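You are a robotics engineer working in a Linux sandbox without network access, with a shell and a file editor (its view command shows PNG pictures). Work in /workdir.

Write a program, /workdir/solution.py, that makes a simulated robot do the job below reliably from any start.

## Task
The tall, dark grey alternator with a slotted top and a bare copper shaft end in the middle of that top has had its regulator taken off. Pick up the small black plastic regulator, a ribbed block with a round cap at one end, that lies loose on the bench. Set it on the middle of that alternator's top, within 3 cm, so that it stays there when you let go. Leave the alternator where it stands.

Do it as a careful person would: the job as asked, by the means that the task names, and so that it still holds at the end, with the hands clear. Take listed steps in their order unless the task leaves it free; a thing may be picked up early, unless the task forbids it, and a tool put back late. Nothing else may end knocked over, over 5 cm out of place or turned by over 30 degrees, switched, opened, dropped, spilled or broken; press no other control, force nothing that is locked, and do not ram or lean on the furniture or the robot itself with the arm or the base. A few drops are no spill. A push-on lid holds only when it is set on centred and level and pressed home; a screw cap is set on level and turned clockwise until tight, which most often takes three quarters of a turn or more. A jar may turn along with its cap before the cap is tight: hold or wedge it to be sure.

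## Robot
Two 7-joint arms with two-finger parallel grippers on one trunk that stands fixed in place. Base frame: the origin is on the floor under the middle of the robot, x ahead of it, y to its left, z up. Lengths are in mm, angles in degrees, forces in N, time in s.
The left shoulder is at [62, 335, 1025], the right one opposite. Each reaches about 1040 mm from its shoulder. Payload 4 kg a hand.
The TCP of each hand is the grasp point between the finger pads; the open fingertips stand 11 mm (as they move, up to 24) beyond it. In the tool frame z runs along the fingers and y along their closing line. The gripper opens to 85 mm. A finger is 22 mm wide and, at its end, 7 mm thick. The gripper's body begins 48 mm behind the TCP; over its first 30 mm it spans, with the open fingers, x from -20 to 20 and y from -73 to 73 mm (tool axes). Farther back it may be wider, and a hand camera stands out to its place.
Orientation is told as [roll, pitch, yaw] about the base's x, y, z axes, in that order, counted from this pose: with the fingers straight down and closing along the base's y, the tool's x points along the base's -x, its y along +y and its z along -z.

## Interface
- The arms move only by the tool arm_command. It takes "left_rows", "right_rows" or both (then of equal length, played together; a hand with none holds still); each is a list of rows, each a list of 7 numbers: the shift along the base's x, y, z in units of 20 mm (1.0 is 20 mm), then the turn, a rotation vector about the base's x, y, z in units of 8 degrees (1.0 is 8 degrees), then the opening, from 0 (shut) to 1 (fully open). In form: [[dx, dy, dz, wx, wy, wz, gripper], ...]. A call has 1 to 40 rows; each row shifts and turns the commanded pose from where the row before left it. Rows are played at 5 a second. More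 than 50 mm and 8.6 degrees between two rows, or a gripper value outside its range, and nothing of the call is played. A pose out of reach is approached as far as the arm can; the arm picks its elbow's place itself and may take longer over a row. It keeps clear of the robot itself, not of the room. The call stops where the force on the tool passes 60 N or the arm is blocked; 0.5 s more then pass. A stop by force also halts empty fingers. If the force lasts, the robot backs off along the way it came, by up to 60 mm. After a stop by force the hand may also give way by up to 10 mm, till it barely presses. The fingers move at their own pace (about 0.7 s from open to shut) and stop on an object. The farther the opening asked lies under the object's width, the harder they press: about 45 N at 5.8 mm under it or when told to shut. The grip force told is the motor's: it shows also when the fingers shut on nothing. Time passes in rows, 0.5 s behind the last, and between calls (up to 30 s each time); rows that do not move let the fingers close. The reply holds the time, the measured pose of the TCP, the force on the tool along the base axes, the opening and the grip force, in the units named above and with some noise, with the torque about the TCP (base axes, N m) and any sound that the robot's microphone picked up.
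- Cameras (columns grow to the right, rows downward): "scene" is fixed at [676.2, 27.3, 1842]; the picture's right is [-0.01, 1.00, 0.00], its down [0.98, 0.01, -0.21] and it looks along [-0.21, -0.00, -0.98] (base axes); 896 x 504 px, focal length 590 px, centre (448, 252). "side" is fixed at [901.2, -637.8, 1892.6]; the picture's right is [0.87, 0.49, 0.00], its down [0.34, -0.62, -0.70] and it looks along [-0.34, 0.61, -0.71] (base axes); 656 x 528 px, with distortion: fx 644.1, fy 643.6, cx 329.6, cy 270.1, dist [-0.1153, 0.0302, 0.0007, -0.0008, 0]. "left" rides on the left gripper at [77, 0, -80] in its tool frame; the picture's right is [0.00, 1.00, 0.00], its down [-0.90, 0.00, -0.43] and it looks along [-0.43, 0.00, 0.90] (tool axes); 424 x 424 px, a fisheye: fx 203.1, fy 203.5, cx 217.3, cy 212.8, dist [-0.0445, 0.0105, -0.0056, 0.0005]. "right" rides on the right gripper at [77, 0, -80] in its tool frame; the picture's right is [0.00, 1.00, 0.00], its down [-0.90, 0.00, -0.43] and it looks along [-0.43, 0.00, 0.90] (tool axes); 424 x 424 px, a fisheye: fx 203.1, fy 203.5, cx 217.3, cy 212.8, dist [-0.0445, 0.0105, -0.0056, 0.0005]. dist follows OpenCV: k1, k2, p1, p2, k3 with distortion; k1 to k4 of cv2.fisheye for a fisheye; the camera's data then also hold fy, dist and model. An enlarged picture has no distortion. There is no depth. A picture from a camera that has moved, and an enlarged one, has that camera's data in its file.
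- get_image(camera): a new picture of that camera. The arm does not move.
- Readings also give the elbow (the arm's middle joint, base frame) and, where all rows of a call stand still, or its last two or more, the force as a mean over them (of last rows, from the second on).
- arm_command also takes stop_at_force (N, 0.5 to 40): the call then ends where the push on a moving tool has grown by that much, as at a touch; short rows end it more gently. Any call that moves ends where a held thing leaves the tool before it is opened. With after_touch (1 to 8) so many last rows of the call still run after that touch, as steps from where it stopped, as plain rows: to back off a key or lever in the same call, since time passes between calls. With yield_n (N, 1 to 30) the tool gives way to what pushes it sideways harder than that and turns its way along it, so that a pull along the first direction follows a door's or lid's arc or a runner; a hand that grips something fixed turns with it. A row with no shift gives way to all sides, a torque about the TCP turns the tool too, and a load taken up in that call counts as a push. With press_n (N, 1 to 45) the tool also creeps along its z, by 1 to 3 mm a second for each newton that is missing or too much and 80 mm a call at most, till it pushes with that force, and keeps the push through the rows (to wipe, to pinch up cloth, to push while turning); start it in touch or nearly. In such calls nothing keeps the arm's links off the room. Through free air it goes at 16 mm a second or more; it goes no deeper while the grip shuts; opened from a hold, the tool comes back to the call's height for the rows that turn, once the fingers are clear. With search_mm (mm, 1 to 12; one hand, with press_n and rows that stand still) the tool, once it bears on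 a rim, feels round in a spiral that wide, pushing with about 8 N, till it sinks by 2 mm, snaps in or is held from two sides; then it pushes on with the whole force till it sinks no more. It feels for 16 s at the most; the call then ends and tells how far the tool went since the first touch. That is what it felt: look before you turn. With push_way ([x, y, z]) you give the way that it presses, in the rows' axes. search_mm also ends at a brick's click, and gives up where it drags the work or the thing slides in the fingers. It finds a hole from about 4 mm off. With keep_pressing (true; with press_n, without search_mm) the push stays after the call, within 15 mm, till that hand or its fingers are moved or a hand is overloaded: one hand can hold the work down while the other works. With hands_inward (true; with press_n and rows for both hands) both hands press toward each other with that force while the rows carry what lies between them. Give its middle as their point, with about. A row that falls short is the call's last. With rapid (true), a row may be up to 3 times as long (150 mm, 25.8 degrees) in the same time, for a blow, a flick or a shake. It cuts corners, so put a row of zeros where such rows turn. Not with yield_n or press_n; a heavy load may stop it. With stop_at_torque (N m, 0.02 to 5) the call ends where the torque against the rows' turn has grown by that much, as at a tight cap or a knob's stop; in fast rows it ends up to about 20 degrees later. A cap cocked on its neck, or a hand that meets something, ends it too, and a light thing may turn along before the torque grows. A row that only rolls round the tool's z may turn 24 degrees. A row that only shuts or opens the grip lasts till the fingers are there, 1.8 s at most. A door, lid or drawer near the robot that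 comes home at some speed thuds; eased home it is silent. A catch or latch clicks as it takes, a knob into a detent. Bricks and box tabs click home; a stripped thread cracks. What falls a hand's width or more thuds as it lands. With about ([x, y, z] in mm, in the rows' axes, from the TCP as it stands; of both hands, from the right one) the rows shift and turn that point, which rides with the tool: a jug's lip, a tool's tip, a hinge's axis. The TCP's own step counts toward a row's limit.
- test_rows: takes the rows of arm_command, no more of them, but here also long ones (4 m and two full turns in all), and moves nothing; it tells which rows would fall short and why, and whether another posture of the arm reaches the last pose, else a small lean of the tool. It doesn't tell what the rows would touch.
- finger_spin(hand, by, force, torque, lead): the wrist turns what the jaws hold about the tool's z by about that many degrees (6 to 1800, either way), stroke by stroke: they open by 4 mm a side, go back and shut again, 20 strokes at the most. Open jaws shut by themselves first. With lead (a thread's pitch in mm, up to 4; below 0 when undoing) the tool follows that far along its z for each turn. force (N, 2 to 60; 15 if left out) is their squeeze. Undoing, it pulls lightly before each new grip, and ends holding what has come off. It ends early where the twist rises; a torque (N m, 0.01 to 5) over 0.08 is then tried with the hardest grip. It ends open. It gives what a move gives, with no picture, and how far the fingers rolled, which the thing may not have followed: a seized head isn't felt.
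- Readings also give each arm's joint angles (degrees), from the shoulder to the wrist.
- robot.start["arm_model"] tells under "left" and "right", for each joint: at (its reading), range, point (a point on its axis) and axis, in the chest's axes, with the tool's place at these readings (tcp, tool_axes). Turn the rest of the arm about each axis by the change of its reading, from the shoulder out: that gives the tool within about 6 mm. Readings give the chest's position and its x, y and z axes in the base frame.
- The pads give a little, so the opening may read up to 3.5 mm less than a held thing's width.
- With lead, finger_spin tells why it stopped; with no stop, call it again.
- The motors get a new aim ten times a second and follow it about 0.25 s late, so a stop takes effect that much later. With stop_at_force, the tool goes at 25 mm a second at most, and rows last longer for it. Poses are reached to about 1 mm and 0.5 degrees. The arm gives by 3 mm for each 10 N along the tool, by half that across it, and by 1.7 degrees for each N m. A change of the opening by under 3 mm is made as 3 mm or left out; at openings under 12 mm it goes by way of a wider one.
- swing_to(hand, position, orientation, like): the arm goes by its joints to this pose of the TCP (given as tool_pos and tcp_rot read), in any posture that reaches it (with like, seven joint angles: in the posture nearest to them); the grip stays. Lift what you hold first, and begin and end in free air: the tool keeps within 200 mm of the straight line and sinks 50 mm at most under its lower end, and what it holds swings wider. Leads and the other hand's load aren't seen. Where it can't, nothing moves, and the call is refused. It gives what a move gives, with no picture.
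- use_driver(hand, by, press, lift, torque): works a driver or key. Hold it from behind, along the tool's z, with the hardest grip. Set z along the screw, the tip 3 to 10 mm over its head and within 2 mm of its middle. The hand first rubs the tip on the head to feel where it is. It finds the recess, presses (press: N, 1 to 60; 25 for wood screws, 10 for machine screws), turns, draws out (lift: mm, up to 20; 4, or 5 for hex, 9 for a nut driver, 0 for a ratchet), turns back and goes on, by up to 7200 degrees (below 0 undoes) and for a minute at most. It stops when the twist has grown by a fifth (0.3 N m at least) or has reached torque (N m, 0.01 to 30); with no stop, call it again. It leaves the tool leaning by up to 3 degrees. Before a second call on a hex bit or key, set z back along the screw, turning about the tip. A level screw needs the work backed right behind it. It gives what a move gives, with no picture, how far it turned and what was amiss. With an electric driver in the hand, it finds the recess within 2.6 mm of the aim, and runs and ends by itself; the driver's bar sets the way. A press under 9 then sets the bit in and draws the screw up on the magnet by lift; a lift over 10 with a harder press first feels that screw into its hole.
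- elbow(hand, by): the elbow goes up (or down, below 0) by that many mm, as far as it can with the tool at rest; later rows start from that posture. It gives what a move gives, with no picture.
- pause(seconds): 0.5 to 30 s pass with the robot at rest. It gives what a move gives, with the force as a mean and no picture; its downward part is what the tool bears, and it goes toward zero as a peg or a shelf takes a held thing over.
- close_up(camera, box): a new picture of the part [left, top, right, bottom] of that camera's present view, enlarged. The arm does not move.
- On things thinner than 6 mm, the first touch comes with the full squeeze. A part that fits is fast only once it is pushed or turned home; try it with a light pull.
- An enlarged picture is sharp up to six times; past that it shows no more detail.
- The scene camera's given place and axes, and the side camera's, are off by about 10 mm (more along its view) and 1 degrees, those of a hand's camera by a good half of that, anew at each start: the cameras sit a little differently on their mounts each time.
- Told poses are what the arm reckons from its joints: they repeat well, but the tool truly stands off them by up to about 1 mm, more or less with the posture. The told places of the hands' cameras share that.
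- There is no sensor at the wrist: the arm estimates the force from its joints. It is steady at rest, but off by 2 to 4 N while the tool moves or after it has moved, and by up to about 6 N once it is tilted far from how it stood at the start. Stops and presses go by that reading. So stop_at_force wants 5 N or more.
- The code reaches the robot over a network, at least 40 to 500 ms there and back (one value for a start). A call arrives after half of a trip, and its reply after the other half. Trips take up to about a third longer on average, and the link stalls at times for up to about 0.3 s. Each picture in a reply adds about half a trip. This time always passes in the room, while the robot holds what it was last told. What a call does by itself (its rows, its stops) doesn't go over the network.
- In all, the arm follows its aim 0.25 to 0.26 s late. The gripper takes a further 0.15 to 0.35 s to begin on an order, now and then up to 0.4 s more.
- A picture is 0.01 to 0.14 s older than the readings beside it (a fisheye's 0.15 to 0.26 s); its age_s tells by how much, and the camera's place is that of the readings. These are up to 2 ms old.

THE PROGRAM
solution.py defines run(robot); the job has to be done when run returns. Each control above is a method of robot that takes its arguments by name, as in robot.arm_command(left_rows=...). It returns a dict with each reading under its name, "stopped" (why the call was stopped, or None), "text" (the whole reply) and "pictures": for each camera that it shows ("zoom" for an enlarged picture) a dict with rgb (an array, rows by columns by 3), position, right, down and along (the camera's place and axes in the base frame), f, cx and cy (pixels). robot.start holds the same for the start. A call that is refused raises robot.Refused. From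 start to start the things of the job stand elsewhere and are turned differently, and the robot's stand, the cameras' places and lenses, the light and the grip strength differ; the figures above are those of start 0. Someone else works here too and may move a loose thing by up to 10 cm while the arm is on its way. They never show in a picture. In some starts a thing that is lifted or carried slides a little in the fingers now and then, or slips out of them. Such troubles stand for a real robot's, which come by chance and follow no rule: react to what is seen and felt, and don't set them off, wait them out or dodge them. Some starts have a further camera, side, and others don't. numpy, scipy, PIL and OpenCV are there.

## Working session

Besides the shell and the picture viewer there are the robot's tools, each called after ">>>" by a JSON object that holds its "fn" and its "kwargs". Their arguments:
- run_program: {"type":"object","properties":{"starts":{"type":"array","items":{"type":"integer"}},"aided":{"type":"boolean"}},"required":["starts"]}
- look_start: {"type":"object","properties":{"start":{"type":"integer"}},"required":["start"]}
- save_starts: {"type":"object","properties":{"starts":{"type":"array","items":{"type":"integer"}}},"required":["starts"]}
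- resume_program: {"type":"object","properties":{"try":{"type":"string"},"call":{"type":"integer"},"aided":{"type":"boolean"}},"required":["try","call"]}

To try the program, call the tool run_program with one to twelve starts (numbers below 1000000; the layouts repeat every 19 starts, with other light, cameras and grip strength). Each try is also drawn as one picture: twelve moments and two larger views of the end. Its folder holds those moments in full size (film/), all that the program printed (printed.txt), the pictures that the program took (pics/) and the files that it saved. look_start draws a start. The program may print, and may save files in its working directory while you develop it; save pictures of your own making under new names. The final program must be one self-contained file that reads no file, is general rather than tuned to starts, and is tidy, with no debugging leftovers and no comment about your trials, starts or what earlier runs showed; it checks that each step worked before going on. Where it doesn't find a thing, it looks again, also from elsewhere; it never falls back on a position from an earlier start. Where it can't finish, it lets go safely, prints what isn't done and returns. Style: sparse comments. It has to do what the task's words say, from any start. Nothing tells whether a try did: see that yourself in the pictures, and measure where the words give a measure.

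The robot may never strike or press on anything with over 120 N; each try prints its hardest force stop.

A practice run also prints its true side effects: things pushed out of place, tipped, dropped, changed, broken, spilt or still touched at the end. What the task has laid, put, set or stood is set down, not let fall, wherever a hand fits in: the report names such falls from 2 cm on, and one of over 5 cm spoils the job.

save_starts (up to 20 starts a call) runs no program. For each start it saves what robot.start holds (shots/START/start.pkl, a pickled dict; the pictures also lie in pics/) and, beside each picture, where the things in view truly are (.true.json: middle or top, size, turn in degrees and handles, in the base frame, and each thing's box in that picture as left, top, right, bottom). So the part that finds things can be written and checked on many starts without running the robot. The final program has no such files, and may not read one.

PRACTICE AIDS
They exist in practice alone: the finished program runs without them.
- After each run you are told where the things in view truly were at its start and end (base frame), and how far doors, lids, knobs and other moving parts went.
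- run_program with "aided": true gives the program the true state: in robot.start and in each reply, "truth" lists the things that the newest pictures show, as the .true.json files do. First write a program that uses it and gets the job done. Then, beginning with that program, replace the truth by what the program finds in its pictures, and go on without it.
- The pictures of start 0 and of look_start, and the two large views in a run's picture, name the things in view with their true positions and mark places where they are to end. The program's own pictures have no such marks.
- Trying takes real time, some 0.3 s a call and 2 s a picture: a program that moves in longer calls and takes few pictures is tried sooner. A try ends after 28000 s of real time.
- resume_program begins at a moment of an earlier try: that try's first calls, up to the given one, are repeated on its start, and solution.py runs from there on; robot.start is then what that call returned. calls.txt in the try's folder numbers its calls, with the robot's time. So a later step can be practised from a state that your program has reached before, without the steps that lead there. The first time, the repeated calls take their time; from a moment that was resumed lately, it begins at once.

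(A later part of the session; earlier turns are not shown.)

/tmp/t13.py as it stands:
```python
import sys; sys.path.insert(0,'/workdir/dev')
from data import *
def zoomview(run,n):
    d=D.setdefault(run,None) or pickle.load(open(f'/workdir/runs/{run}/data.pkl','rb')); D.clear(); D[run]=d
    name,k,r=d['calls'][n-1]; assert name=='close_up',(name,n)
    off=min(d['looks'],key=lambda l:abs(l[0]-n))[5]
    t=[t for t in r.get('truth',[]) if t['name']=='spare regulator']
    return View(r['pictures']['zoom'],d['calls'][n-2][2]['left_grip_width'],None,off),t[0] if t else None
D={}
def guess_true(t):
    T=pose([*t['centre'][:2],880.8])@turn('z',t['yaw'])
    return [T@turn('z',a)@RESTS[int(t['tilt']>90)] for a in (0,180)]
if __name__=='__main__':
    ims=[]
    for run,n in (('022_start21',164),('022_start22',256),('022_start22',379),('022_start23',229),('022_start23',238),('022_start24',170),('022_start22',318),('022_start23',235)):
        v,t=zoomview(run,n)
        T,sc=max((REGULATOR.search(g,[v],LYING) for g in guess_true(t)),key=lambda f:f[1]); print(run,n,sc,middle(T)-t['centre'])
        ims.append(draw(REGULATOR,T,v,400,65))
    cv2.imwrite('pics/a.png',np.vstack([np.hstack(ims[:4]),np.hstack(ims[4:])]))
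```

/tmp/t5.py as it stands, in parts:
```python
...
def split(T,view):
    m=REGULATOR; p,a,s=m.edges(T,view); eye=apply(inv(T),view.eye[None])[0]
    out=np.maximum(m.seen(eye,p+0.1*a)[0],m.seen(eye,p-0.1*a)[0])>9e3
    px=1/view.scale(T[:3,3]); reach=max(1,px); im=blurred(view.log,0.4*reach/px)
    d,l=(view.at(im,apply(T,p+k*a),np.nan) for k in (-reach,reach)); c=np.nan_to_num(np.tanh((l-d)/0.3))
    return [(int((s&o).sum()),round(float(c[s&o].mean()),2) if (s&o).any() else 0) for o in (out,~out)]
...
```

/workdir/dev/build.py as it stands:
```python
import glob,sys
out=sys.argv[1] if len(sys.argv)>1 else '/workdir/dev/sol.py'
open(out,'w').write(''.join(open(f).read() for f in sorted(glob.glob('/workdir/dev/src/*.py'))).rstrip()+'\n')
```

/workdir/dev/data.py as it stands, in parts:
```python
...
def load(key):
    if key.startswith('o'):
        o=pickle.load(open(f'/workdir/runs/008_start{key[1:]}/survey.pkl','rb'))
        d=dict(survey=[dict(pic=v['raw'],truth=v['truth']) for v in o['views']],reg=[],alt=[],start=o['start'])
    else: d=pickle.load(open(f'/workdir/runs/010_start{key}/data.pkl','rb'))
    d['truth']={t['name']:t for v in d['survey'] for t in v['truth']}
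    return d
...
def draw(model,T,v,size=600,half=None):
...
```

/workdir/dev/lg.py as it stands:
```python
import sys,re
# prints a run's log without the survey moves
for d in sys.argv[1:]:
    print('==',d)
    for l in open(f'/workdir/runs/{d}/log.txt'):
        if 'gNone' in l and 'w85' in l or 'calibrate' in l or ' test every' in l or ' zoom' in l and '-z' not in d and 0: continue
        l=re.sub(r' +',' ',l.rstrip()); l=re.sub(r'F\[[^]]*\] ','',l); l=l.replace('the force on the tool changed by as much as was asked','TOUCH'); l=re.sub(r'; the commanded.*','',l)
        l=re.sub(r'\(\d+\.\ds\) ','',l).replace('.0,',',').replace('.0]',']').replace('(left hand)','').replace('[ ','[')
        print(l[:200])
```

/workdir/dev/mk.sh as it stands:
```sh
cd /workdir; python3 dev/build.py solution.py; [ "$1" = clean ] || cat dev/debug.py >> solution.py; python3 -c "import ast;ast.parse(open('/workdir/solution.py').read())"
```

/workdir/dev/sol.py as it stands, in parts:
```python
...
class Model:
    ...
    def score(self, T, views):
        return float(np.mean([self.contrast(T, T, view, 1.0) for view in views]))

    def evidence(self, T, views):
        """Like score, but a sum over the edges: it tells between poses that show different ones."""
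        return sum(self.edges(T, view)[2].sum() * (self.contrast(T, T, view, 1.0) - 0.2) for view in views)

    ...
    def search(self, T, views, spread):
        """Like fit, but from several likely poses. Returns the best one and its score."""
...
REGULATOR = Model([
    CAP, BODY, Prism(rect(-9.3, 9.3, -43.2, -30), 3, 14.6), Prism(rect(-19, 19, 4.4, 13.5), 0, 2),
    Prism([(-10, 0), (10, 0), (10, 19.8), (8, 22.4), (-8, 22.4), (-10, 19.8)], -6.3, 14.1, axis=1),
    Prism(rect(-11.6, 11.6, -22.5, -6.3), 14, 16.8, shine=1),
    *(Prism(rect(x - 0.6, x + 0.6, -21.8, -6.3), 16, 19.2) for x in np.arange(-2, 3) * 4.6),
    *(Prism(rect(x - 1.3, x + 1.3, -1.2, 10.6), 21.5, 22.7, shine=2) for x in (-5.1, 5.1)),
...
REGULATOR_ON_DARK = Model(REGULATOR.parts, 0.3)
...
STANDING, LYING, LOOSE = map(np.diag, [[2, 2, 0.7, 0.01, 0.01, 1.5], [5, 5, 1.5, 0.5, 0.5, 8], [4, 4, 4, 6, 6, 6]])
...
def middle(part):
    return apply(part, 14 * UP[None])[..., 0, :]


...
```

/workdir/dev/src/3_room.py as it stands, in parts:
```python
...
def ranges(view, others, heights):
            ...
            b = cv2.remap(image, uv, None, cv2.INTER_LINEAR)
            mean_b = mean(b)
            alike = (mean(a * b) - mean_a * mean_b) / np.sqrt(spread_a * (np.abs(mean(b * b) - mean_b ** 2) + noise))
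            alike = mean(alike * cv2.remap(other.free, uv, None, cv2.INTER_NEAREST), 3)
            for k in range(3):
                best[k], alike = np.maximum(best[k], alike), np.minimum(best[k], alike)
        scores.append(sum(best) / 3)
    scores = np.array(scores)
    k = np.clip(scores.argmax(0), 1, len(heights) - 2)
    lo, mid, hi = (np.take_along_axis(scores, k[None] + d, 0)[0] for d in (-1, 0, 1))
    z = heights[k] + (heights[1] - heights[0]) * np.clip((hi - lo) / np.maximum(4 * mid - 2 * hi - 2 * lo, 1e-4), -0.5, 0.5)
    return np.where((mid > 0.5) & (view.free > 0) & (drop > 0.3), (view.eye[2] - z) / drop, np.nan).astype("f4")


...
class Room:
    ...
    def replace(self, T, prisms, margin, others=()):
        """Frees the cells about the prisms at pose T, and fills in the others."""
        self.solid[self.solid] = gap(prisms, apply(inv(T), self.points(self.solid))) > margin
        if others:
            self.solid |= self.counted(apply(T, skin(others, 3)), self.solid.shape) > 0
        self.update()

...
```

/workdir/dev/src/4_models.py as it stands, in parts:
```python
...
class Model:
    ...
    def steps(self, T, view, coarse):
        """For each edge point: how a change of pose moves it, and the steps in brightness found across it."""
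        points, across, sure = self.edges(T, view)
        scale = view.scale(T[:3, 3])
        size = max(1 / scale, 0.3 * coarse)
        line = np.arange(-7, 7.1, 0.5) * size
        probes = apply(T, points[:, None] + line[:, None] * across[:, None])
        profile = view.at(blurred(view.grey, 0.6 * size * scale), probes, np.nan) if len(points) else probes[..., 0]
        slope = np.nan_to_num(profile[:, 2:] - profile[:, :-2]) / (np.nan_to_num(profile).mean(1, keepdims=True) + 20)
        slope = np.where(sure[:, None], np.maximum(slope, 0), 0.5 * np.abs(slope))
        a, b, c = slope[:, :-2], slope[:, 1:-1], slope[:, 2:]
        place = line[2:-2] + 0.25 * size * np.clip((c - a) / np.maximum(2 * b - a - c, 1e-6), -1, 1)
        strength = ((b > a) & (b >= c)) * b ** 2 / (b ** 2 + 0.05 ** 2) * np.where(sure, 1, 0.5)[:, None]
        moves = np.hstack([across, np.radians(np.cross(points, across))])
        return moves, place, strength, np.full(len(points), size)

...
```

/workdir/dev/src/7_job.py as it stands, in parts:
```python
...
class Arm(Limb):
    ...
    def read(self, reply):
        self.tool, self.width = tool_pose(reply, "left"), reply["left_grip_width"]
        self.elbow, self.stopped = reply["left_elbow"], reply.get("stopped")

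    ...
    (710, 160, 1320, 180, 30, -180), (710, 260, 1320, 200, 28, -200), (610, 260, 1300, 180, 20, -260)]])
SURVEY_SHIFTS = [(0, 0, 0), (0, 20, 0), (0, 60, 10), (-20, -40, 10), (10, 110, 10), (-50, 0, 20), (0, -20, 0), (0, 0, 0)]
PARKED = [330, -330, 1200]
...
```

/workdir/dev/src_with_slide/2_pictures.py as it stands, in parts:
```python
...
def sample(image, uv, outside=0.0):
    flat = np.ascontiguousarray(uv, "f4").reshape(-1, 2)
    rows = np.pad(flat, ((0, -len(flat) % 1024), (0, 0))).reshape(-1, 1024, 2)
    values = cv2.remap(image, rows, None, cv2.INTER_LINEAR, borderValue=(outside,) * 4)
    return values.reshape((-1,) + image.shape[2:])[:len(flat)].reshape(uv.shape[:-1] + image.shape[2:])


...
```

```bash
cd /workdir; python3 - <<'EOF'
import pickle,glob,numpy as np
seen={}
for f in sorted(glob.glob('runs/0[12]*/data.pkl')):
    s=f.split('/')[1].split('start')[1]
    if s in seen: continue
    try: d=pickle.load(open(f,'rb'))
    except Exception as e: continue
    if 'start' not in d: continue
    st=d['start']; seen[s]=1
    if 'left_tool_pos' in st and st['clock']==0: print(s,st['left_tool_pos'],st['left_tcp_rot'],[round(q) for q in st['left_joint angles']],'R',st['right_tool_pos'],[round(q) for q in st['right_joint angles']][-1])
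EOF
sed -n '60,90p' dev/data.py
```

```text
0 [321.4, 194.2, 1250.2] [0.1, -0.1, -0.3] [24, 0, -3, 68, 0, 111, 153] R [359.2, -113.5, 1182.9] 144
1 [328.9, 182.3, 1230.4] [0.0, 0.0, 0.0] [24, 1, -5, 71, 0, 108, 151] R [335.1, -171.9, 1183.0] 150
7 [336.3, 168.9, 1183.2] [0.0, 0.0, 0.0] [22, 1, -8, 80, 0, 99, 150] R [357.2, -117.4, 1210.4] 144
8 [354.6, 125.9, 1182.7] [0.0, 0.0, 0.0] [29, 7, -6, 74, 1, 99, 145] R [327.3, -185.7, 1232.0] 152
10 [329.5, 181.2, 1183.1] [0.0, 0.0, 0.0] [29, 0, 0, 82, 0, 99, 151] R [343.2, -154.7, 1183.1] 148
11 [341.4, 158.5, 1183.1] [0.0, 0.0, 0.0] [32, 2, 1, 79, 0, 99, 149] R [355.8, -121.6, 1215.2] 144
2 [343.9, 152.6, 1182.8] [0.0, 0.0, 0.0] [28, 3, -4, 78, 0, 99, 148] R [347.5, -143.2, 1183.1] 147
3 [334.6, 171.8, 1208.2] [0.1, 0.0, -0.1] [29, 2, -1, 75, 0, 103, 150] R [348.4, -142.3, 1208.3] 146
4 [351.8, 133.7, 1183.2] [0.0, -0.1, -0.1] [28, 6, -7, 75, 1, 99, 146] R [355.6, -123.4, 1182.5] 145
5 [334.7, 172.5, 1183.1] [0.0, 0.0, 0.1] [21, 1, -9, 80, 0, 99, 150] R [360.9, -106.2, 1182.9] 143
6 [395.9, 234.1, 1183.0] [0.0, 0.0, 0.1] [-5, 6, -24, 75, 3, 99, 161] R [356.3, -120.5, 1183.1] 145
9 [344.6, 151.4, 1182.8] [0.0, 0.0, 0.0] [29, 4, -3, 78, 0, 99, 148] R [358.5, -114.5, 1183.2] 144
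14 [347.4, 143.6, 1214.3] [-0.2, 0.0, -0.2] [29, 5, -4, 70, 0, 105, 147] R [347.7, -144.1, 1183.1] 147
18 [347.2, 144.8, 1183.0] [0.0, 0.0, 0.0] [26, 4, -8, 77, 1, 99, 147] R [353.6, -129.3, 1218.8] 145
12 [342.8, 154.4, 1182.8] [0.0, 0.0, 0.0] [32, 3, 1, 78, 0, 99, 148] R [338.2, -164.5, 1209.5] 150
13 [347.0, 146.5, 1182.7] [0.0, 0.0, 0.0] [33, 4, 1, 77, 0, 99, 148] R [341.1, -157.9, 1182.8] 149
15 [320.2, 197.7, 1247.1] [0.0, 0.0, 0.0] [38, -1, 11, 70, 0, 111, 153] R [349.5, -139.0, 1183.2] 147
16 [335.6, 169.6, 1183.1] [0.0, 0.0, 0.0] [23, 1, -7, 80, 0, 99, 150] R [341.2, -158.8, 1182.7] 149
17 [333.8, 173.9, 1182.9] [0.0, 0.0, -0.1] [25, 1, -5, 81, 0, 98, 150] R [361.4, -105.0, 1182.4] 143
19 [320.9, 196.0, 1236.5] [0.0, -0.1, -0.1] [43, -1, 16, 72, 0, 109, 153] R [365.1, -89.3, 1223.1] 140
27 [348.1, 143.4, 1182.4] [0.0, 0.0, -0.1] [29, 5, -4, 77, 0, 99, 147] R [355.2, -124.2, 1218.3] 145
21 [347.1, 146.6, 1182.6] [0.1, -0.1, 0.0] [31, 4, -1, 77, 0, 99, 148] R [349.2, -140.9, 1182.6] 147
22 [347.1, 145.0, 1183.0] [0.0, 0.0, 0.0] [32, 4, -1, 77, 0, 99, 147] R [359.3, -112.2, 1183.3] 144
23 [340.0, 160.7, 1182.9] [0.0, 0.0, 0.0] [31, 2, 0, 79, 0, 99, 149] R [340.6, -159.3, 1183.1] 149
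24 [332.7, 175.5, 1183.3] [0.0, -0.1, 0.0] [27, 0, -2, 81, 0, 99, 151] R [337.4, -166.3, 1183.2] 150
25 [352.8, 130.5, 1183.1] [0.0, 0.0, -0.1] [21, 7, -16, 75, 2, 99, 144] R [337.4, -165.8, 1218.8] 150
29 [344.8, 150.6, 1183.1] [0.0, 0.0, 0.0] [28, 4, -4, 78, 0, 99, 148] R [356.9, -119.0, 1183.1] 145
30 [388.4, 245.9, 1183.2] [0.0, 0.0, 0.0] [-42, 12, -71, 76, 12, 100, 153] R [359.0, -112.4, 1182.8] 144
31 [353.6, 128.1, 1182.9] [0.0, 0.0, 0.0] [29, 6, -7, 74, 1, 99, 145] R [345.3, -150.1, 1183.2] 148
57 [326.3, 187.0, 1227.5] [0.0, 0.1, 0.0] [41, 0, 13, 73, 0, 107, 152] R [368.2, -78.0, 1182.8] 141
58 [327.0, 186.2, 1182.9] [0.0, 0.0, 0.0] [26, -1, -2, 82, 0, 99, 152] R [347.2, -145.0, 1182.8] 147
59 [354.0, 128.1, 1183.2] [-0.1, -0.1, 0.1] [34, 6, 0, 75, 0, 99, 146] R [337.9, -165.2, 1182.8] 150
60 [352.2, 132.1, 1183.0] [0.0, 0.0, 0.0] [29, 6, -6, 75, 1, 99, 145] R [356.4, -118.9, 1182.6] 144
61 [331.8, 177.2, 1221.9] [0.0, 0.0, 0.0] [28, 1, -1, 73, 0, 106, 151] R [361.3, -105.9, 1182.6] 143
63 [352.9, 129.9, 1183.1] [0.0, 0.0, 0.0] [28, 6, -7, 75, 1, 99, 145] R [351.5, -133.8, 1183.5] 146
64 [331.1, 178.3, 1210.8] [0.0, 0.0, 0.0] [32, 1, 3, 76, 0, 104, 151] R [354.0, -126.6, 1182.9] 145
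65 [321.3, 563.0, 1182.8] [0.0, 0.0, 0.0] [-26, 5, 18, 76, -2, 99, -136] R [328.2, -183.7, 1232.2] 152
67 [333.1, 174.1, 1182.9] [0.0, 0.0, -0.2] [22, 1, -8, 81, 0, 98, 151] R [355.0, -124.9, 1183.0] 145
68 [344.8, 151.3, 1183.3] [0.0, 0.0, 0.0] [26, 4, -6, 78, 0, 99, 148] R [348.8, -140.6, 1204.1] 147
    """every survey of a debug run, calibrated, with its room"""
    f=f'/workdir/dev/sv_{run}.pkl'
    d=pickle.load(open(f'/workdir/runs/{run}/data.pkl','rb'))
    raw=[(n,r) for n,(name,k,r) in enumerate(d['calls']) if name=='get_image']
    cache=pickle.load(open(f,'rb')) if os.path.exists(f) else {}
    def get(i):
        part=raw[12*i:12*i+12]
        views=[View(r['pictures']['left'],d['calls'][n-1][2]['left_grip_width']) for n,r in part]
        if i not in cache:
            m,pts=calibrate(views); r=Room(views,pts[:,2]); r.distance=None; r.solid=np.packbits(r.solid)
            cache[i]=([inv(v.told)@v.pose for v in views],r); pickle.dump(cache,open(f,'wb'))
        offs,r0=cache[i]
        import copy; r=copy.copy(r0); r.solid=np.unpackbits(r0.solid).astype(bool).reshape(190,290,80); r.update()
        for v,o in zip(views,offs): v.mount(o)
        return dict(views=views,room=r,truth={t['name']:t for n,x in part for t in x.get('truth',[])})
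    return get,len(raw)//12
```

>>> {"fn": "save_starts", "kwargs": {"starts": [200,201,202,203,204,205,206,207,208,209,210,211,212,213,214,215,216,217,218,219]}}

```text
shots/200: start.pkl, pics/000_scene.true.json, pics/000_right.true.json, pics/000_left.true.json, pics/000_side.true.json
shots/201: start.pkl, pics/000_scene.true.json, pics/000_right.true.json, pics/000_left.true.json, pics/000_side.true.json
shots/202: start.pkl, pics/000_scene.true.json, pics/000_right.true.json, pics/000_left.true.json, pics/000_side.true.json
shots/203: start.pkl, pics/000_scene.true.json, pics/000_right.true.json, pics/000_left.true.json, pics/000_side.true.json
shots/204: start.pkl, pics/000_scene.true.json, pics/000_right.true.json, pics/000_left.true.json, pics/000_side.true.json
shots/205: start.pkl, pics/000_scene.true.json, pics/000_right.true.json, pics/000_left.true.json, pics/000_side.true.json
shots/206: start.pkl, pics/000_scene.true.json, pics/000_right.true.json, pics/000_left.true.json, pics/000_side.true.json
shots/207: start.pkl, pics/000_scene.true.json, pics/000_right.true.json, pics/000_left.true.json, pics/000_side.true.json
shots/208: start.pkl, pics/000_scene.true.json, pics/000_right.true.json, pics/000_left.true.json, pics/000_side.true.json
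shots/209: start.pkl, pics/000_scene.true.json, pics/000_right.true.json, pics/000_left.true.json, pics/000_side.true.json
shots/210: start.pkl, pics/000_scene.true.json, pics/000_right.true.json, pics/000_left.true.json, pics/000_side.true.json
shots/211: start.pkl, pics/000_scene.true.json, pics/000_right.true.json, pics/000_left.true.json, pics/000_side.true.json
shots/212: start.pkl, pics/000_scene.true.json, pics/000_right.true.json, pics/000_left.true.json, pics/000_side.true.json
shots/213: start.pkl, pics/000_scene.true.json, pics/000_right.true.json, pics/000_left.true.json, pics/000_side.true.json
shots/214: start.pkl, pics/000_scene.true.json, pics/000_right.true.json, pics/000_left.true.json, pics/000_side.true.json
shots/215: start.pkl, pics/000_scene.true.json, pics/000_right.true.json, pics/000_left.true.json, pics/000_side.true.json
shots/216: start.pkl, pics/000_scene.true.json, pics/000_right.true.json, pics/000_left.true.json, pics/000_side.true.json
shots/217: start.pkl, pics/000_scene.true.json, pics/000_right.true.json, pics/000_left.true.json, pics/000_side.true.json
shots/218: start.pkl, pics/000_scene.true.json, pics/000_right.true.json, pics/000_left.true.json, pics/000_side.true.json
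shots/219: start.pkl, pics/000_scene.true.json, pics/000_right.true.json, pics/000_left.true.json, pics/000_side.true.json
```

```bash
cd /workdir; cat > /tmp/t19.py <<'EOF'
import pickle,glob,numpy as np
n=0
for f in sorted(glob.glob('/workdir/shots/*/start.pkl')):
    st=pickle.load(open(f,'rb')); n+=1
    q=np.array(st['left_joint angles']); r=np.array(st['right_joint angles'])
    if abs(q[2])>20 or q[6]<135 or abs(r[2])>20 or r[6]<135 or abs(np.array(st['left_tcp_rot'])).max()>2: print(f.split('/')[3],int(f.split('/')[3])%19,st['left_tool_pos'],st['left_tcp_rot'],q.round(),'R',st['right_tool_pos'],r.round())
print(n)
EOF
python3 /tmp/t19.py; python3 dev/lg.py 026_start61 | grep -vE "rows g|route|zoom" | cut -c1-190;  python3 dev/lg.py 026_start61 | grep -B2 "stopped on" | cut -c1-200; python3 dev/lg.py 026_start59 | grep -B4 -A1 "stopped on" | cut -c1-200
```

```text
213 4 [397.8, 230.6, 1183.3] [-0.1, -0.1, -0.1] [-32.  12. -63.  74.  11. 100. 152.] R [340.5, -158.4, 1183.4] [ 29.   2.  -3.  79.   0.  99. 148.]
215 6 [395.8, 234.4, 1183.2] [0.1, 0.0, 0.1] [-17.   8. -39.  75.   5.  99. 159.] R [348.7, -142.6, 1182.9] [ 32.   5.  -0.  77.   0.  99. 147.]
6 6 [395.9, 234.1, 1183.0] [0.0, 0.0, 0.1] [ -5.   6. -24.  75.   3.  99. 161.] R [356.3, -120.5, 1183.1] [ 33.   7.  -2.  74.   0.  99. 145.]
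40
== 026_start61
 find_alternator bench 881.5 [625.8 -58. 1024.7] rpy [-0. -0. 12.1] true [625, -58, 956]
 likely_places [667.2 98.6 894.7]/0 [478.2 535.9 891.7]/168
 identify #48 2 views score 0.64 0.53 [666.7 98.8 895.6] tilt 0 true [[667, 98, 894], 8, 0]
 picks 8
 w29 [662.1 129.1 911.7] lean 31 az 104 flip roll 92 slack 10.0
 w29 [662.3 128.2 911.8] lean 32 az 107 flip roll 90 slack 10.4
 w42 [665.1 93.8 909.8] lean 35 az 117 flip roll 86 slack 11.0
 fit_regulator #54 1v score 0.07 err [-23.7 77.9 3.3] tilt 0/0 yaw 19/9.0
>> Not yet: the regulator is no longer where it was.
 find_alternator bench 879.8 [626. -58.3 1024.3] rpy [-0. -0. 12.] true [625, -58, 956]
 likely_places [690.9 10.8 894.2]/0 [478. 548.6 890.4]/168
 new_lumps [691.6 28.9 890.1]/9
 identify #106 2 views none true [[690, 11, 894], 9, 0]
 identify #116 2 views none true [[690, 11, 894], 9, 0]
 identify #120 1 views none true [[690, 11, 894], 9, 0]
>> Not yet: the regulator was not found.
 find_alternator bench 881.2 [625.9 -58. 1024.2] rpy [-0. -0. 12.] true [625, -58, 956]
 likely_places [691.1 10.8 895.5]/0 [481.7 577.3 892.1]/168
 new_lumps [692.1 29.1 890.6]/3 [869.6 63.2 908.9]/7
 identify #171 2 views none true [[690, 11, 894], 9, 0]
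 identify #182 2 views none true [[690, 11, 894], 9, 0]
 identify #186 1 views none true [[690, 11, 894], 9, 0]
 identify #190 1 views none true [[690, 11, 894], 9, 0]
>> Not yet: the regulator was not found.
 find_alternator bench 880.6 [626. -58. 1024.2] rpy [-0. -0. 11.9] true [625, -58, 956]
 likely_places [691.2 10.9 895. ]/0 [887.5 537.8 897.7]/1
 new_lumps [691.7 30.6 892.3]/6 [834.3 -43.5 914.3]/4
 identify #241 2 views none true [[690, 11, 894], 9, 0]
 identify #249 2 views none true [[690, 11, 894], 9, 0]
 identify #256 2 views none true [[690, 11, 894], 9, 0]
>> Not yet: the regulator was not found.
 find_alternator bench 881.3 [626. -58. 1024.] rpy [-0. -0. 12.1] true [625, -58, 956]
 likely_places [691.1 11.6 895.2]/0 [569.5 -298. 889.1]/168
 new_lumps [691.9 28.9 890.6]/4 [871.6 56.7 909.2]/9 [566.7 290.2 899.4]/1
 identify #305 2 views score 0.48 0.48 [689.9 11.5 896. ] tilt 0 true [[690, 11, 894], 9, 0]
 picks 4
 w29 [678.5 51. 911.3] lean 36 az 123 flip roll 76 slack 5.1
 w29 [678.8 51. 912.2] lean 37 az 122 flip roll 79 slack 5.1
 w29 [677.9 40.8 918.5] lean 32 az 133 low roll -94 slack 4.9
 fit_regulator #311 1v score 1.17 err [-1.1 0.6 0.9] tilt 0/0 yaw 9/9.0
 fit_regulator #311 3v score 1.03 err [-0.5 0.3 0.5] tilt 0/0 yaw 8/9.0
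 fit_regulator #311 3v score 1.08 err [-0.5 0.5 1.4] tilt 0/0 yaw 8/9.0
 fit_regulator #314 1v score 0.95 err [-0.9 0.4 0.9] tilt 0/0 yaw 9/9.0
 fit_regulator #314 3v score 1.07 err [-0.8 0.3 0.6] tilt 0/0 yaw 8/9.0
 fit_regulator #314 3v score 1.06 err [-0.8 0.4 1. ] tilt 0/0 yaw 8/9.0
 seat [591.4 -35.7 1053.2] lean 37 az 167 flip
>> Not yet: the hand was stopped on its way.
 find_alternator bench 880.7 [626.1 -58. 1023.9] rpy [-0. -0. 12.1] true [625, -58, 956]
 likely_places [681.8 47.8 894.2]/0
 new_lumps [684.7 45.9 890.9]/3 [561. -97.8 932.5]/59 [831.3 -52.7 912.1]/3
 identify #367 2 views score 0.65 0.48 [681.8 48.7 894.3] tilt 0 true [[682, 48, 894], 4, 0]
 picks 8
 w29 [675.8 87. 909.7] lean 43 az 113 flip roll 102 slack 10.7
 w29 [676.2 86.1 910.3] lean 43 az 113 flip roll 103 slack 10.1
 w42 [678.8 44.9 909. ] lean 39 az 115 flip roll 90 slack 2.0
 fit_regulator #373 1v score 1.90 err [-0.8 1. -0.3] tilt 0/0 yaw 4/4.0
 fit_regulator #373 3v score 1.67 err [-0.6 0.9 0.2] tilt 0/0 yaw 4/4.0
 fit_regulator #373 3v score 1.67 err [-0.7 0.9 0.4] tilt 0/0 yaw 4/4.0
 fit_regulator #376 1v score 1.70 err [-1.2 1.2 0.4] tilt 0/0 yaw 4/4.0
 fit_regulator #376 3v score 1.67 err [-0.9 1.1 0.2] tilt 0/0 yaw 4/4.0
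 fit_regulator #376 3v score 1.65 err [-0.9 1. 0.2] tilt 0/0 yaw 4/4.0
 seat [593.3 -37.1 1053.6] lean 43 az 165 flip
 fit_held #385 scores 0.69 0.89 sight 1.00 err [-1.3 -0.9 -0.5] tilt 4/5 yaw 58/58.0
 search alt score 0.56 [625.6 -58.8 1025.3] rpy [-0. 0. 11.7]
 seat [592.7 -36.5 1054.8] lean 46 az 162 flip
 fit_held #392 scores 0.61 0.86 sight 1.00 err [-1.1 0.1 -0.7] tilt 0/1 yaw 54/54.0
 balanced True
 fit_regulator #396 1v score 1.73 err [-0.2 -0.8 -0.7] tilt 1/0 yaw 55/55.0
 fit_regulator #396 1v score 1.73 err [-0.2 -0.8 -0.7] tilt 1/0 yaw 55/55.0
 fit_regulator #396 1v score 1.72 err [-0.3 -0.7 -0.4] tilt 1/0 yaw 55/55.0
 fit_regulator #400 1v score 1.71 err [-0.4 -0.3 -2.3] tilt 2/0 yaw 55/55.0
 fit_regulator #400 2v score 1.61 err [-0.2 -0.5 -1.4] tilt 1/0 yaw 55/55.0
 fit_regulator #400 2v score 1.59 err [-0.2 -0.5 -1.3] tilt 1/0 yaw 55/55.0
>> Done: the regulator rests on the alternator, 3 mm from the middle.
 route 80 poses left -6.7
#317 1048.5s 15rows g15 [665.4 92.3 934.1] lean 37 az 123 flip q567 [-27, 32, 68] w0.0 | reg [682, 48, 894] yaw 4.0 tilt 0 stopped in row 4 : the held thing left the tool
>> Not yet: the hand was stopped on its way.
#59 161.2s 2rows g12 [698.7 67.1 931.9] lean 31 az 107 flip q567 [-34, 59, 78] w28.1 | reg [699, 94, 914] yaw -180.0 tilt 0
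 seat [698.9 -78.3 1055. ] lean 30 az 150 flip
 route 37 poses left 9.6
#60 166.8s 15rows g15 [647.4 72.3 979. ] lean 29 az 111 flip q567 [-32, 57, 72] w0.0 | reg [628, 78, 894] yaw 135.0 tilt 0 stopped in row 7 : the held thing left the tool
>> Not yet: the hand was stopped on its way.
#61 168.5s 5rows gNone [647.6 72.2 979.3] lean 29 az 111 flip q567 [-32, 57, 72] w0.0 | reg [628, 78, 894] yaw 135.0 tilt 0
```

```bash
cd /workdir; cat > /tmp/t20.py <<'EOF'
import sys; sys.path.insert(0,'/workdir/dev'); sys.path.insert(0,'/tmp')
from data import *
from t13 import zoomview, D, guess_true
run='026_start61'
d=pickle.load(open(f'/workdir/runs/{run}/data.pkl','rb')); D[run]=d
zooms=[i+1 for i,c in enumerate(d['calls']) if c[0]=='close_up']
ims=[]
for n in (106,171,241,305):
    zs=[z for z in zooms if z<=n][-2:]; vs=[zoomview(run,z)[0] for z in zs]; t=zoomview(run,n)[1]
    for M in (REGULATOR,REGULATOR_ON_DARK):
        T,sc=max((M.search(g,vs,LYING) for g in guess_true(t)),key=lambda f:f[1])
        print(n,round(sc,2),[round(M.score(T,[v]),2) for v in vs],'ev/view',round(M.evidence(T,vs)/2),middle(T)-t['centre'])
        if M is REGULATOR: ims+= [draw(REGULATOR,T,v,380) for v in vs]
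cv2.imwrite('pics/a.png',np.vstack([np.hstack(ims[0::2]),np.hstack(ims[1::2])]))
EOF
python3 /tmp/t20.py; cat /tmp/t15.py
```

```text
106 0.44 [0.46, 0.42] ev/view 67 [0.17 0.16 0.66]
106 0.42 [0.43, 0.41] ev/view 38 [0.12 0.25 0.87]
171 0.44 [0.37, 0.52] ev/view 77 [0.38 0.24 0.73]
171 0.42 [0.31, 0.53] ev/view 51 [0.35 0.35 0.85]
241 0.42 [0.35, 0.49] ev/view 70 [0.13 0.28 1.31]
241 0.37 [0.23, 0.51] ev/view 43 [0.08 0.35 1.24]
305 0.48 [0.46, 0.51] ev/view 87 [-0.04  0.5   1.73]
305 0.49 [0.45, 0.52] ev/view 58 [-0.05  0.59  1.77]
import sys; sys.path.insert(0,'/tmp')
from t13 import *
import re,t13
def cases(run):
    pts=[]
    for l in open(f'/workdir/runs/{run}/log.txt'):
        m=re.search(r'identify .*?#(\d+) (\d) views',l)
        if m:
            n,k=int(m[1]),int(m[2]); zoomview(run,n); d=D[run]
            ns=[i+1 for i,c in enumerate(d['calls'][:n]) if c[0]=='close_up'][-k:]
            vs=[zoomview(run,i) for i in ns]; views=[v for v,_ in vs]
            t=[t for i in range(n,0,-1) for t in d['calls'][i-1][2].get('truth',[]) if t['name']=='spare regulator'][0]
            if k==2:
                rs=[v.rays[len(v.rays)//2,v.rays.shape[1]//2].astype(float) for v in views]; M=[np.eye(3)-np.outer(r,r) for r in rs]; A=sum(M); b=sum(m@v.eye for m,v in zip(M,views))
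                p=np.linalg.solve(A,b); yield n,views,p,t
if __name__=='__main__':
  for run in sys.argv[1:]:
    seen=[]
    for n,views,p,t in cases(run):
        true=norm(p-t['centre'])<45
        if sum(norm(p-q)<25 for q in seen)>=1+(not true): continue
        seen.append(p)
        c=np.array(t['centre'])+rng.normal(0,4,3) if true else np.r_[p[:2],np.clip(p[2],893,1003)]
        yaw=t['yaw']+rng.normal(0,10) if true else rng.uniform(0,360)
        guess=pose(c-14*UP)@turn('z',yaw); t0=time.time()
        flat=pose([*c[:2],881])@turn('z',[yaw,yaw+180])
        about=pose(14*UP); rolled=guess@about@turn("y",np.arange(0,360,30))[:,None]@turn("z",[0,180])@inv(about)
        out=[]
        for name,starts,spread in (('flat',[T@r for T in flat for r in RESTS],LYING),('any',rolled.reshape(-1,4,4),1.7*LOOSE)):
            for m,mn in ((REGULATOR,'L'),(REGULATOR_ON_DARK,'D')):
                fits=[m.search(T,views,spread) for T in starts]; T,sc=max(fits,key=lambda f:m.evidence(f[0],views))
                out.append(f"{name}{mn} s{sc:.2f} e{m.evidence(T,views)/2:.0f} t{tilt(T):.0f} d{norm(middle(T)-t['centre']):.0f}")
        print(run[-2:],n,'TRUE' if true else 'false',t['tilt'] if true else p.round(),' | '.join(out),f'{time.time()-t0:.0f}s',flush=True)
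```

View /workdir/pics/a.png

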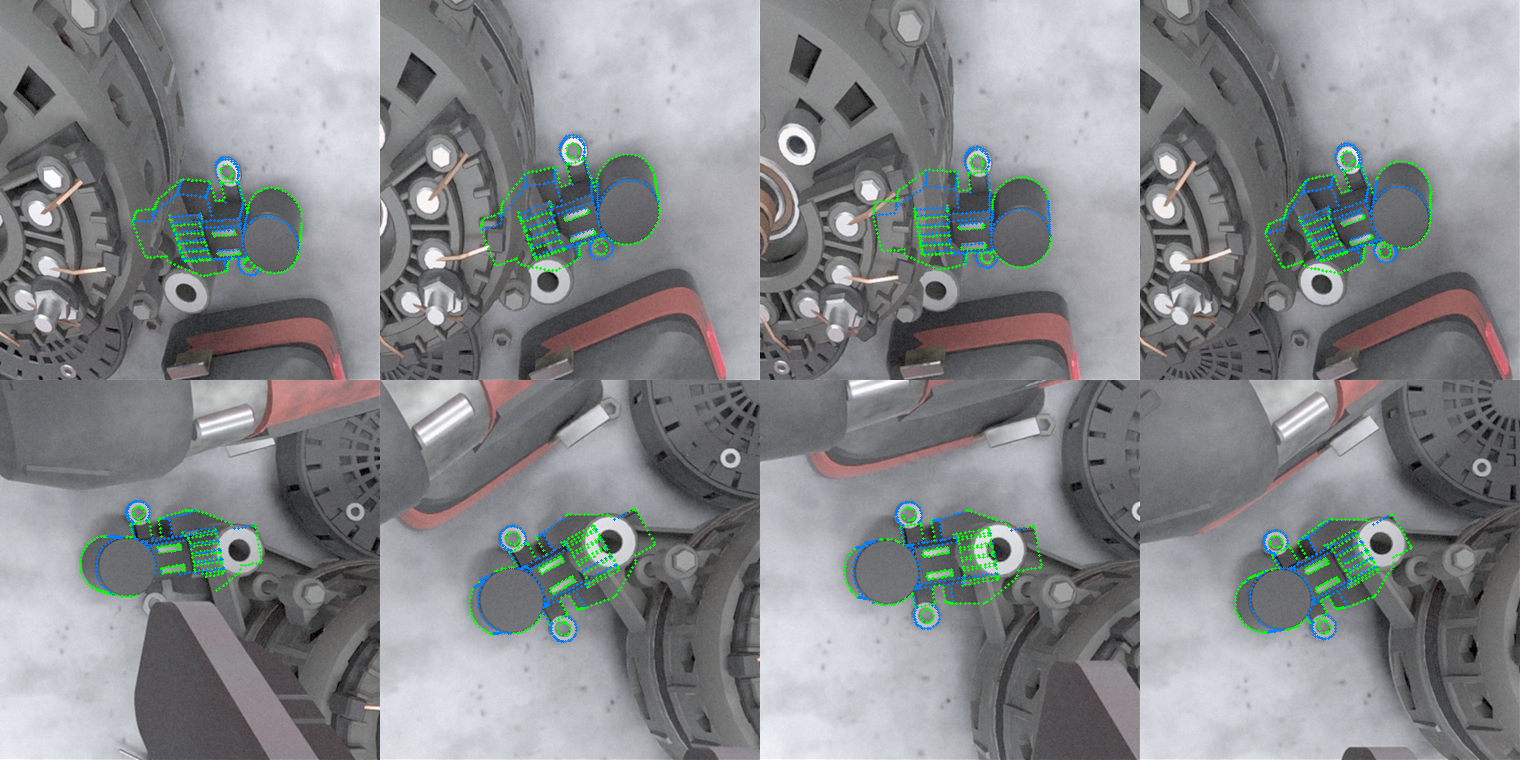

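```bash
cd /workdir; cat > /tmp/ed.py <<'EOF'
def edit(p,*pairs):
    p='/workdir/dev/'+p; s=open(p).read()
    for a,b in pairs:
        assert s.count(a)==1,(p,a,s.count(a))
        s=s.replace(a,b)
    open(p,'w').write(s)
EOF
PYTHONPATH=/tmp python3 - <<'EOF'
from ed import edit
edit('src/2_pictures.py',("(0, -len(flat) % 1024)","(0, 1024 - len(flat) % 1024)"))
edit('src/4_models.py',(", probes, np.nan) if len(points) else probes[..., 0]",", probes, np.nan)"))
edit('src/3_room.py',("a.shape + heights.shape","heights.shape + a.shape"),("scores[..., layer]","scores[layer]"),("scores.argmax(2)","scores.argmax(0)"),
("np.take_along_axis(scores, k[..., None] + d, 2)[..., 0]","np.take_along_axis(scores, k[None] + d, 0)[0]"),
("""    for i, layer in enumerate(found := np.empty_like(flat)):
        others = np.arange(max(i - most, 0), min(i + most + 1, len(flat)))
        layer[:] = np.sqrt""","""    found = np.empty_like(flat)
    for i in range(len(flat)):
        others = np.arange(max(i - most, 0), min(i + most + 1, len(flat)))
        found[i] = np.sqrt"""))
edit('src/7_job.py',("(10, 110, 10)","(-10, 80, 20)"))
EOF
python3 /tmp/t18.py
```

```text
loaded (106, 110)
views (174, 186) 0.5 s
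  matches (200, 342) 7.9 s
calibrate (220, 342) 9.9 s
  agreed_ranges (221, 324) 33.5 s
  bare_ranges (268, 268) 2.1 s
  on_strands (328, 362) 0.9 s
  on_strands (362, 362) 1.0 s
  on_strands (333, 363) 1.1 s
  on_strands (363, 363) 0.8 s
  on_strands (342, 363) 0.8 s
  on_strands (362, 362) 0.7 s
  on_strands (344, 364) 0.8 s
  update (373, 373) 0.5 s
room (356, 372) 43.8 s
alt (357, 357) 4.6 s
likely (358, 358) 25.1 s
  update (288, 361) 0.7 s
  update (289, 289) 0.7 s
replace (289, 289) 2.7 s
picks (289, 289) 16.0 s
route (289, 289) 1.3 s
righting (289, 344) 1.5 s
```

```bash
cd /workdir; python3 /tmp/t15.py 026_start61 022_start22 2>&1 | cut -c1-170; sh dev/mk.sh
```

```text
61 48 TRUE 0 flatL s0.64 e140 t0 d2 | flatD s0.57 e73 t0 d2 | anyL s0.63 e142 t0 d2 | anyD s0.62 e85 t2 d2 44s
61 106 TRUE 0 flatL s0.44 e65 t0 d1 | flatD s0.41 e37 t0 d1 | anyL s0.44 e65 t1 d1 | anyD s0.42 e38 t0 d1 44s
61 116 TRUE 0 flatL s0.42 e66 t0 d1 | flatD s0.43 e41 t1 d1 | anyL s0.42 e66 t0 d1 | anyD s0.44 e43 t1 d1 45s
61 182 false [695.  34. 847.] flatL s0.12 e-19 t168 d16 | flatD s0.22 e2 t0 d23 | anyL s0.19 e-1 t146 d23 | anyD s0.25 e7 t24 d26 43s
61 256 false [851. -54. 891.] flatL s0.13 e-16 t168 d171 | flatD s0.23 e4 t167 d169 | anyL s0.24 e5 t119 d170 | anyD s0.31 e13 t145 d167 44s
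22 48 TRUE 0 flatL s0.62 e120 t0 d2 | flatD s0.42 e42 t1 d1 | anyL s0.62 e124 t1 d2 | anyD s0.44 e43 t2 d2 48s
22 111 TRUE 0 flatL s0.64 e133 t0 d1 | flatD s0.56 e72 t1 d2 | anyL s0.64 e131 t1 d1 | anyD s0.68 e90 t2 d1 45s
22 172 false [ 615. -336.  869.] flatL s0.13 e-15 t168 d528 | flatD s0.25 e5 t168 d525 | anyL s0.21 e1 t171 d545 | anyD s0.24 e6 t168 d546 40s
22 182 TRUE 22 flatL s0.15 e-14 t168 d44 | flatD s0.17 e-4 t167 d45 | anyL s0.56 e83 t21 d2 | anyD s0.63 e56 t21 d2 44s
22 247 TRUE 165 flatL s0.53 e81 t167 d2 | flatD s0.57 e52 t167 d2 | anyL s0.65 e109 t165 d2 | anyD s0.75 e71 t165 d2 45s
```

>>> {"fn": "run_program", "kwargs": {"starts": [65,61], "aided": true}}

```text
start 65: the program ran to its end; ended at 566 s after 211 calls; force stops 0; side effects: none; picture: runs/028_start65/film.png
truly, at the start (base frame, mm): spare regulator middle [661.0, 76.0, 894.0], turned -86.0 degrees; dirty alternator middle [625.0, -108.0, 956.0], turned -78.0 degrees; claw rotor middle [656.0, 626.0, 941.0], turned -97.0 degrees; front housing middle [631.0, 621.0, 900.0], turned -90.0 degrees; black test probe middle [569.0, -61.0, 885.0], turned -26.0 degrees; red test probe middle [534.0, 1.0, 885.0], turned -22.0 degrees
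truly, at the end (base frame, mm): spare regulator middle [629.0, -109.0, 1037.0], turned -140.0 degrees; dirty alternator middle [625.0, -108.0, 956.0], turned -78.0 degrees; cordless impact wrench middle [769.0, -7.0, 1013.0], turned 105.0 degrees; wrench socket middle [737.0, 113.0, 1070.0], turned to 0.0 degrees (shut 0.0, open 360.0); battery release button middle [761.0, 24.0, 914.0], slid to -0.0 (shut 0.0, open 2.0); black test probe middle [569.0, -61.0, 885.0], turned -26.0 degrees; red test probe middle [534.0, 1.0, 885.0], turned -22.0 degrees; wrench battery middle [774.0, -23.0, 901.0], turned 105.0 degrees; multimeter dial middle [653.0, 162.0, 915.0], turned to 0.0 degrees (shut -100.0, open 100.0); vented cover middle [739.0, -155.0, 891.0], turned -82.0 degrees; digital multimeter middle [662.0, 163.0, 901.0], turned -86.0 degrees; claw rotor middle [901.0, -93.0, 944.0], turned -120.0 degrees; red spray button middle [727.0, 334.0, 1079.0], slid to -0.0 (shut 0.0, open 2.0); big LED bulb middle [979.0, 22.0, 996.0], turned -90.0 degrees; front housing middle [878.0, -65.0, 900.0], turned -90.0 degrees; hand impact driver middle [609.0, -364.0, 895.0], turned -75.0 degrees
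truly, parts that move: red spray button slides from 0 (shut) to 2 (open) mm: -0 at the start, -0 to -0 on the way, -0 at the end; red tin lid turns from 0 (shut) to 180 (open) degrees: 180 at the start, 180 to 180 on the way, 180 at the end; wrench socket turns from 0 (shut) to 360 (open) degrees: 0 at the start, 0 to 0 on the way, 0 at the end; multimeter dial turns from -100 (shut) to 100 (open) degrees: 0 at the start, 0 to 0 on the way, 0 at the end; wrench trigger slides from 0 (shut) to 7 (open) mm: -0 at the start, -0 to -0 on the way, -0 at the end; battery release button slides from 0 (shut) to 2 (open) mm: -0 at the start, -0 to -0 on the way, -0 at the end; wrench direction switch slides from -3 (shut) to 3 (open) mm: -3 at the start, -3 to -3 on the way, -3 at the end
Not yet: the regulator had to be set down for a new grasp.
Done: the regulator rests on the alternator, 3 mm from the middle.

start 61: the program ran to its end; ended at 213 s after 79 calls; force stops 0; side effects: none; picture: runs/028_start61/film.png
truly, at the start (base frame, mm): spare regulator middle [667.0, 98.0, 894.0], turned 8.0 degrees; dirty alternator middle [625.0, -58.0, 956.0], turned -78.0 degrees; black test probe middle [569.0, -11.0, 885.0], turned -26.0 degrees; red test probe middle [534.0, 51.0, 885.0], turned -22.0 degrees; red test lead middle [501.0, 85.0, 831.0]; hand impact driver middle [609.0, -314.0, 895.0], turned -75.0 degrees; cross bit middle [563.0, 310.0, 890.0], turned -103.0 degrees; cross bit middle [563.0, 324.0, 890.0], turned -105.0 degrees; red tool tin middle [571.0, 312.0, 892.0], turned -19.0 degrees; wrench socket middle [737.0, 163.0, 1070.0], turned to 0.0 degrees (shut 0.0, open 360.0); black test lead middle [501.0, 54.0, 806.0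]; flat bit middle [602.0, 296.0, 890.0], turned -114.0 degrees; multimeter dial middle [653.0, 212.0, 915.0], turned to 0.0 degrees (shut -100.0, open 100.0); flat bit middle [601.0, 307.0, 890.0], turned -117.0 degrees
truly, at the end (base frame, mm): spare regulator middle [628.0, -56.0, 1037.0], turned 48.0 degrees; dirty alternator middle [625.0, -58.0, 956.0], turned -78.0 degrees; cordless impact wrench middle [769.0, 43.0, 1013.0], turned 105.0 degrees; wrench socket middle [737.0, 163.0, 1070.0], turned to 0.0 degrees (shut 0.0, open 360.0); black test probe middle [569.0, -11.0, 885.0], turned -26.0 degrees; battery release button middle [761.0, 74.0, 914.0], slid to -0.0 (shut 0.0, open 2.0); vented cover middle [739.0, -105.0, 891.0], turned -82.0 degrees; wrench battery middle [774.0, 26.0, 901.0], turned 105.0 degrees; red test probe middle [534.0, 51.0, 885.0], turned -22.0 degrees; claw rotor middle [901.0, -43.0, 944.0], turned -120.0 degrees; multimeter dial middle [653.0, 212.0, 915.0], turned to 0.0 degrees (shut -100.0, open 100.0); red screwdriver middle [615.0, -391.0, 893.0], turned -74.0 degrees; plain cover middle [842.0, -166.0, 898.0], turned -89.0 degrees; front housing middle [878.0, -15.0, 900.0], turned -90.0 degrees; digital multimeter middle [662.0, 213.0, 901.0], turned -86.0 degrees; yellow hold button middle [678.0, 234.0, 912.0], slid to -0.0 (shut 0.0, open 2.0)
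truly, parts that move: wrench socket turns from 0 (shut) to 360 (open) degrees: 0 at the start, 0 to 0 on the way, 0 at the end; multimeter dial turns from -100 (shut) to 100 (open) degrees: 0 at the start, 0 to 0 on the way, 0 at the end; wrench trigger slides from 0 (shut) to 7 (open) mm: -0 at the start, -0 to -0 on the way, -0 at the end; battery release button slides from 0 (shut) to 2 (open) mm: -0 at the start, -0 to -0 on the way, -0 at the end; yellow hold button slides from 0 (shut) to 2 (open) mm: -0 at the start, -0 to -0 on the way, -0 at the end; red spray button slides from 0 (shut) to 2 (open) mm: -0 at the start, -0 to -0 on the way, -0 at the end; red tin lid turns from 0 (shut) to 180 (open) degrees: 180 at the start, 180 to 180 on the way, 180 at the end
Done: the regulator rests on the alternator, 3 mm from the middle.
```

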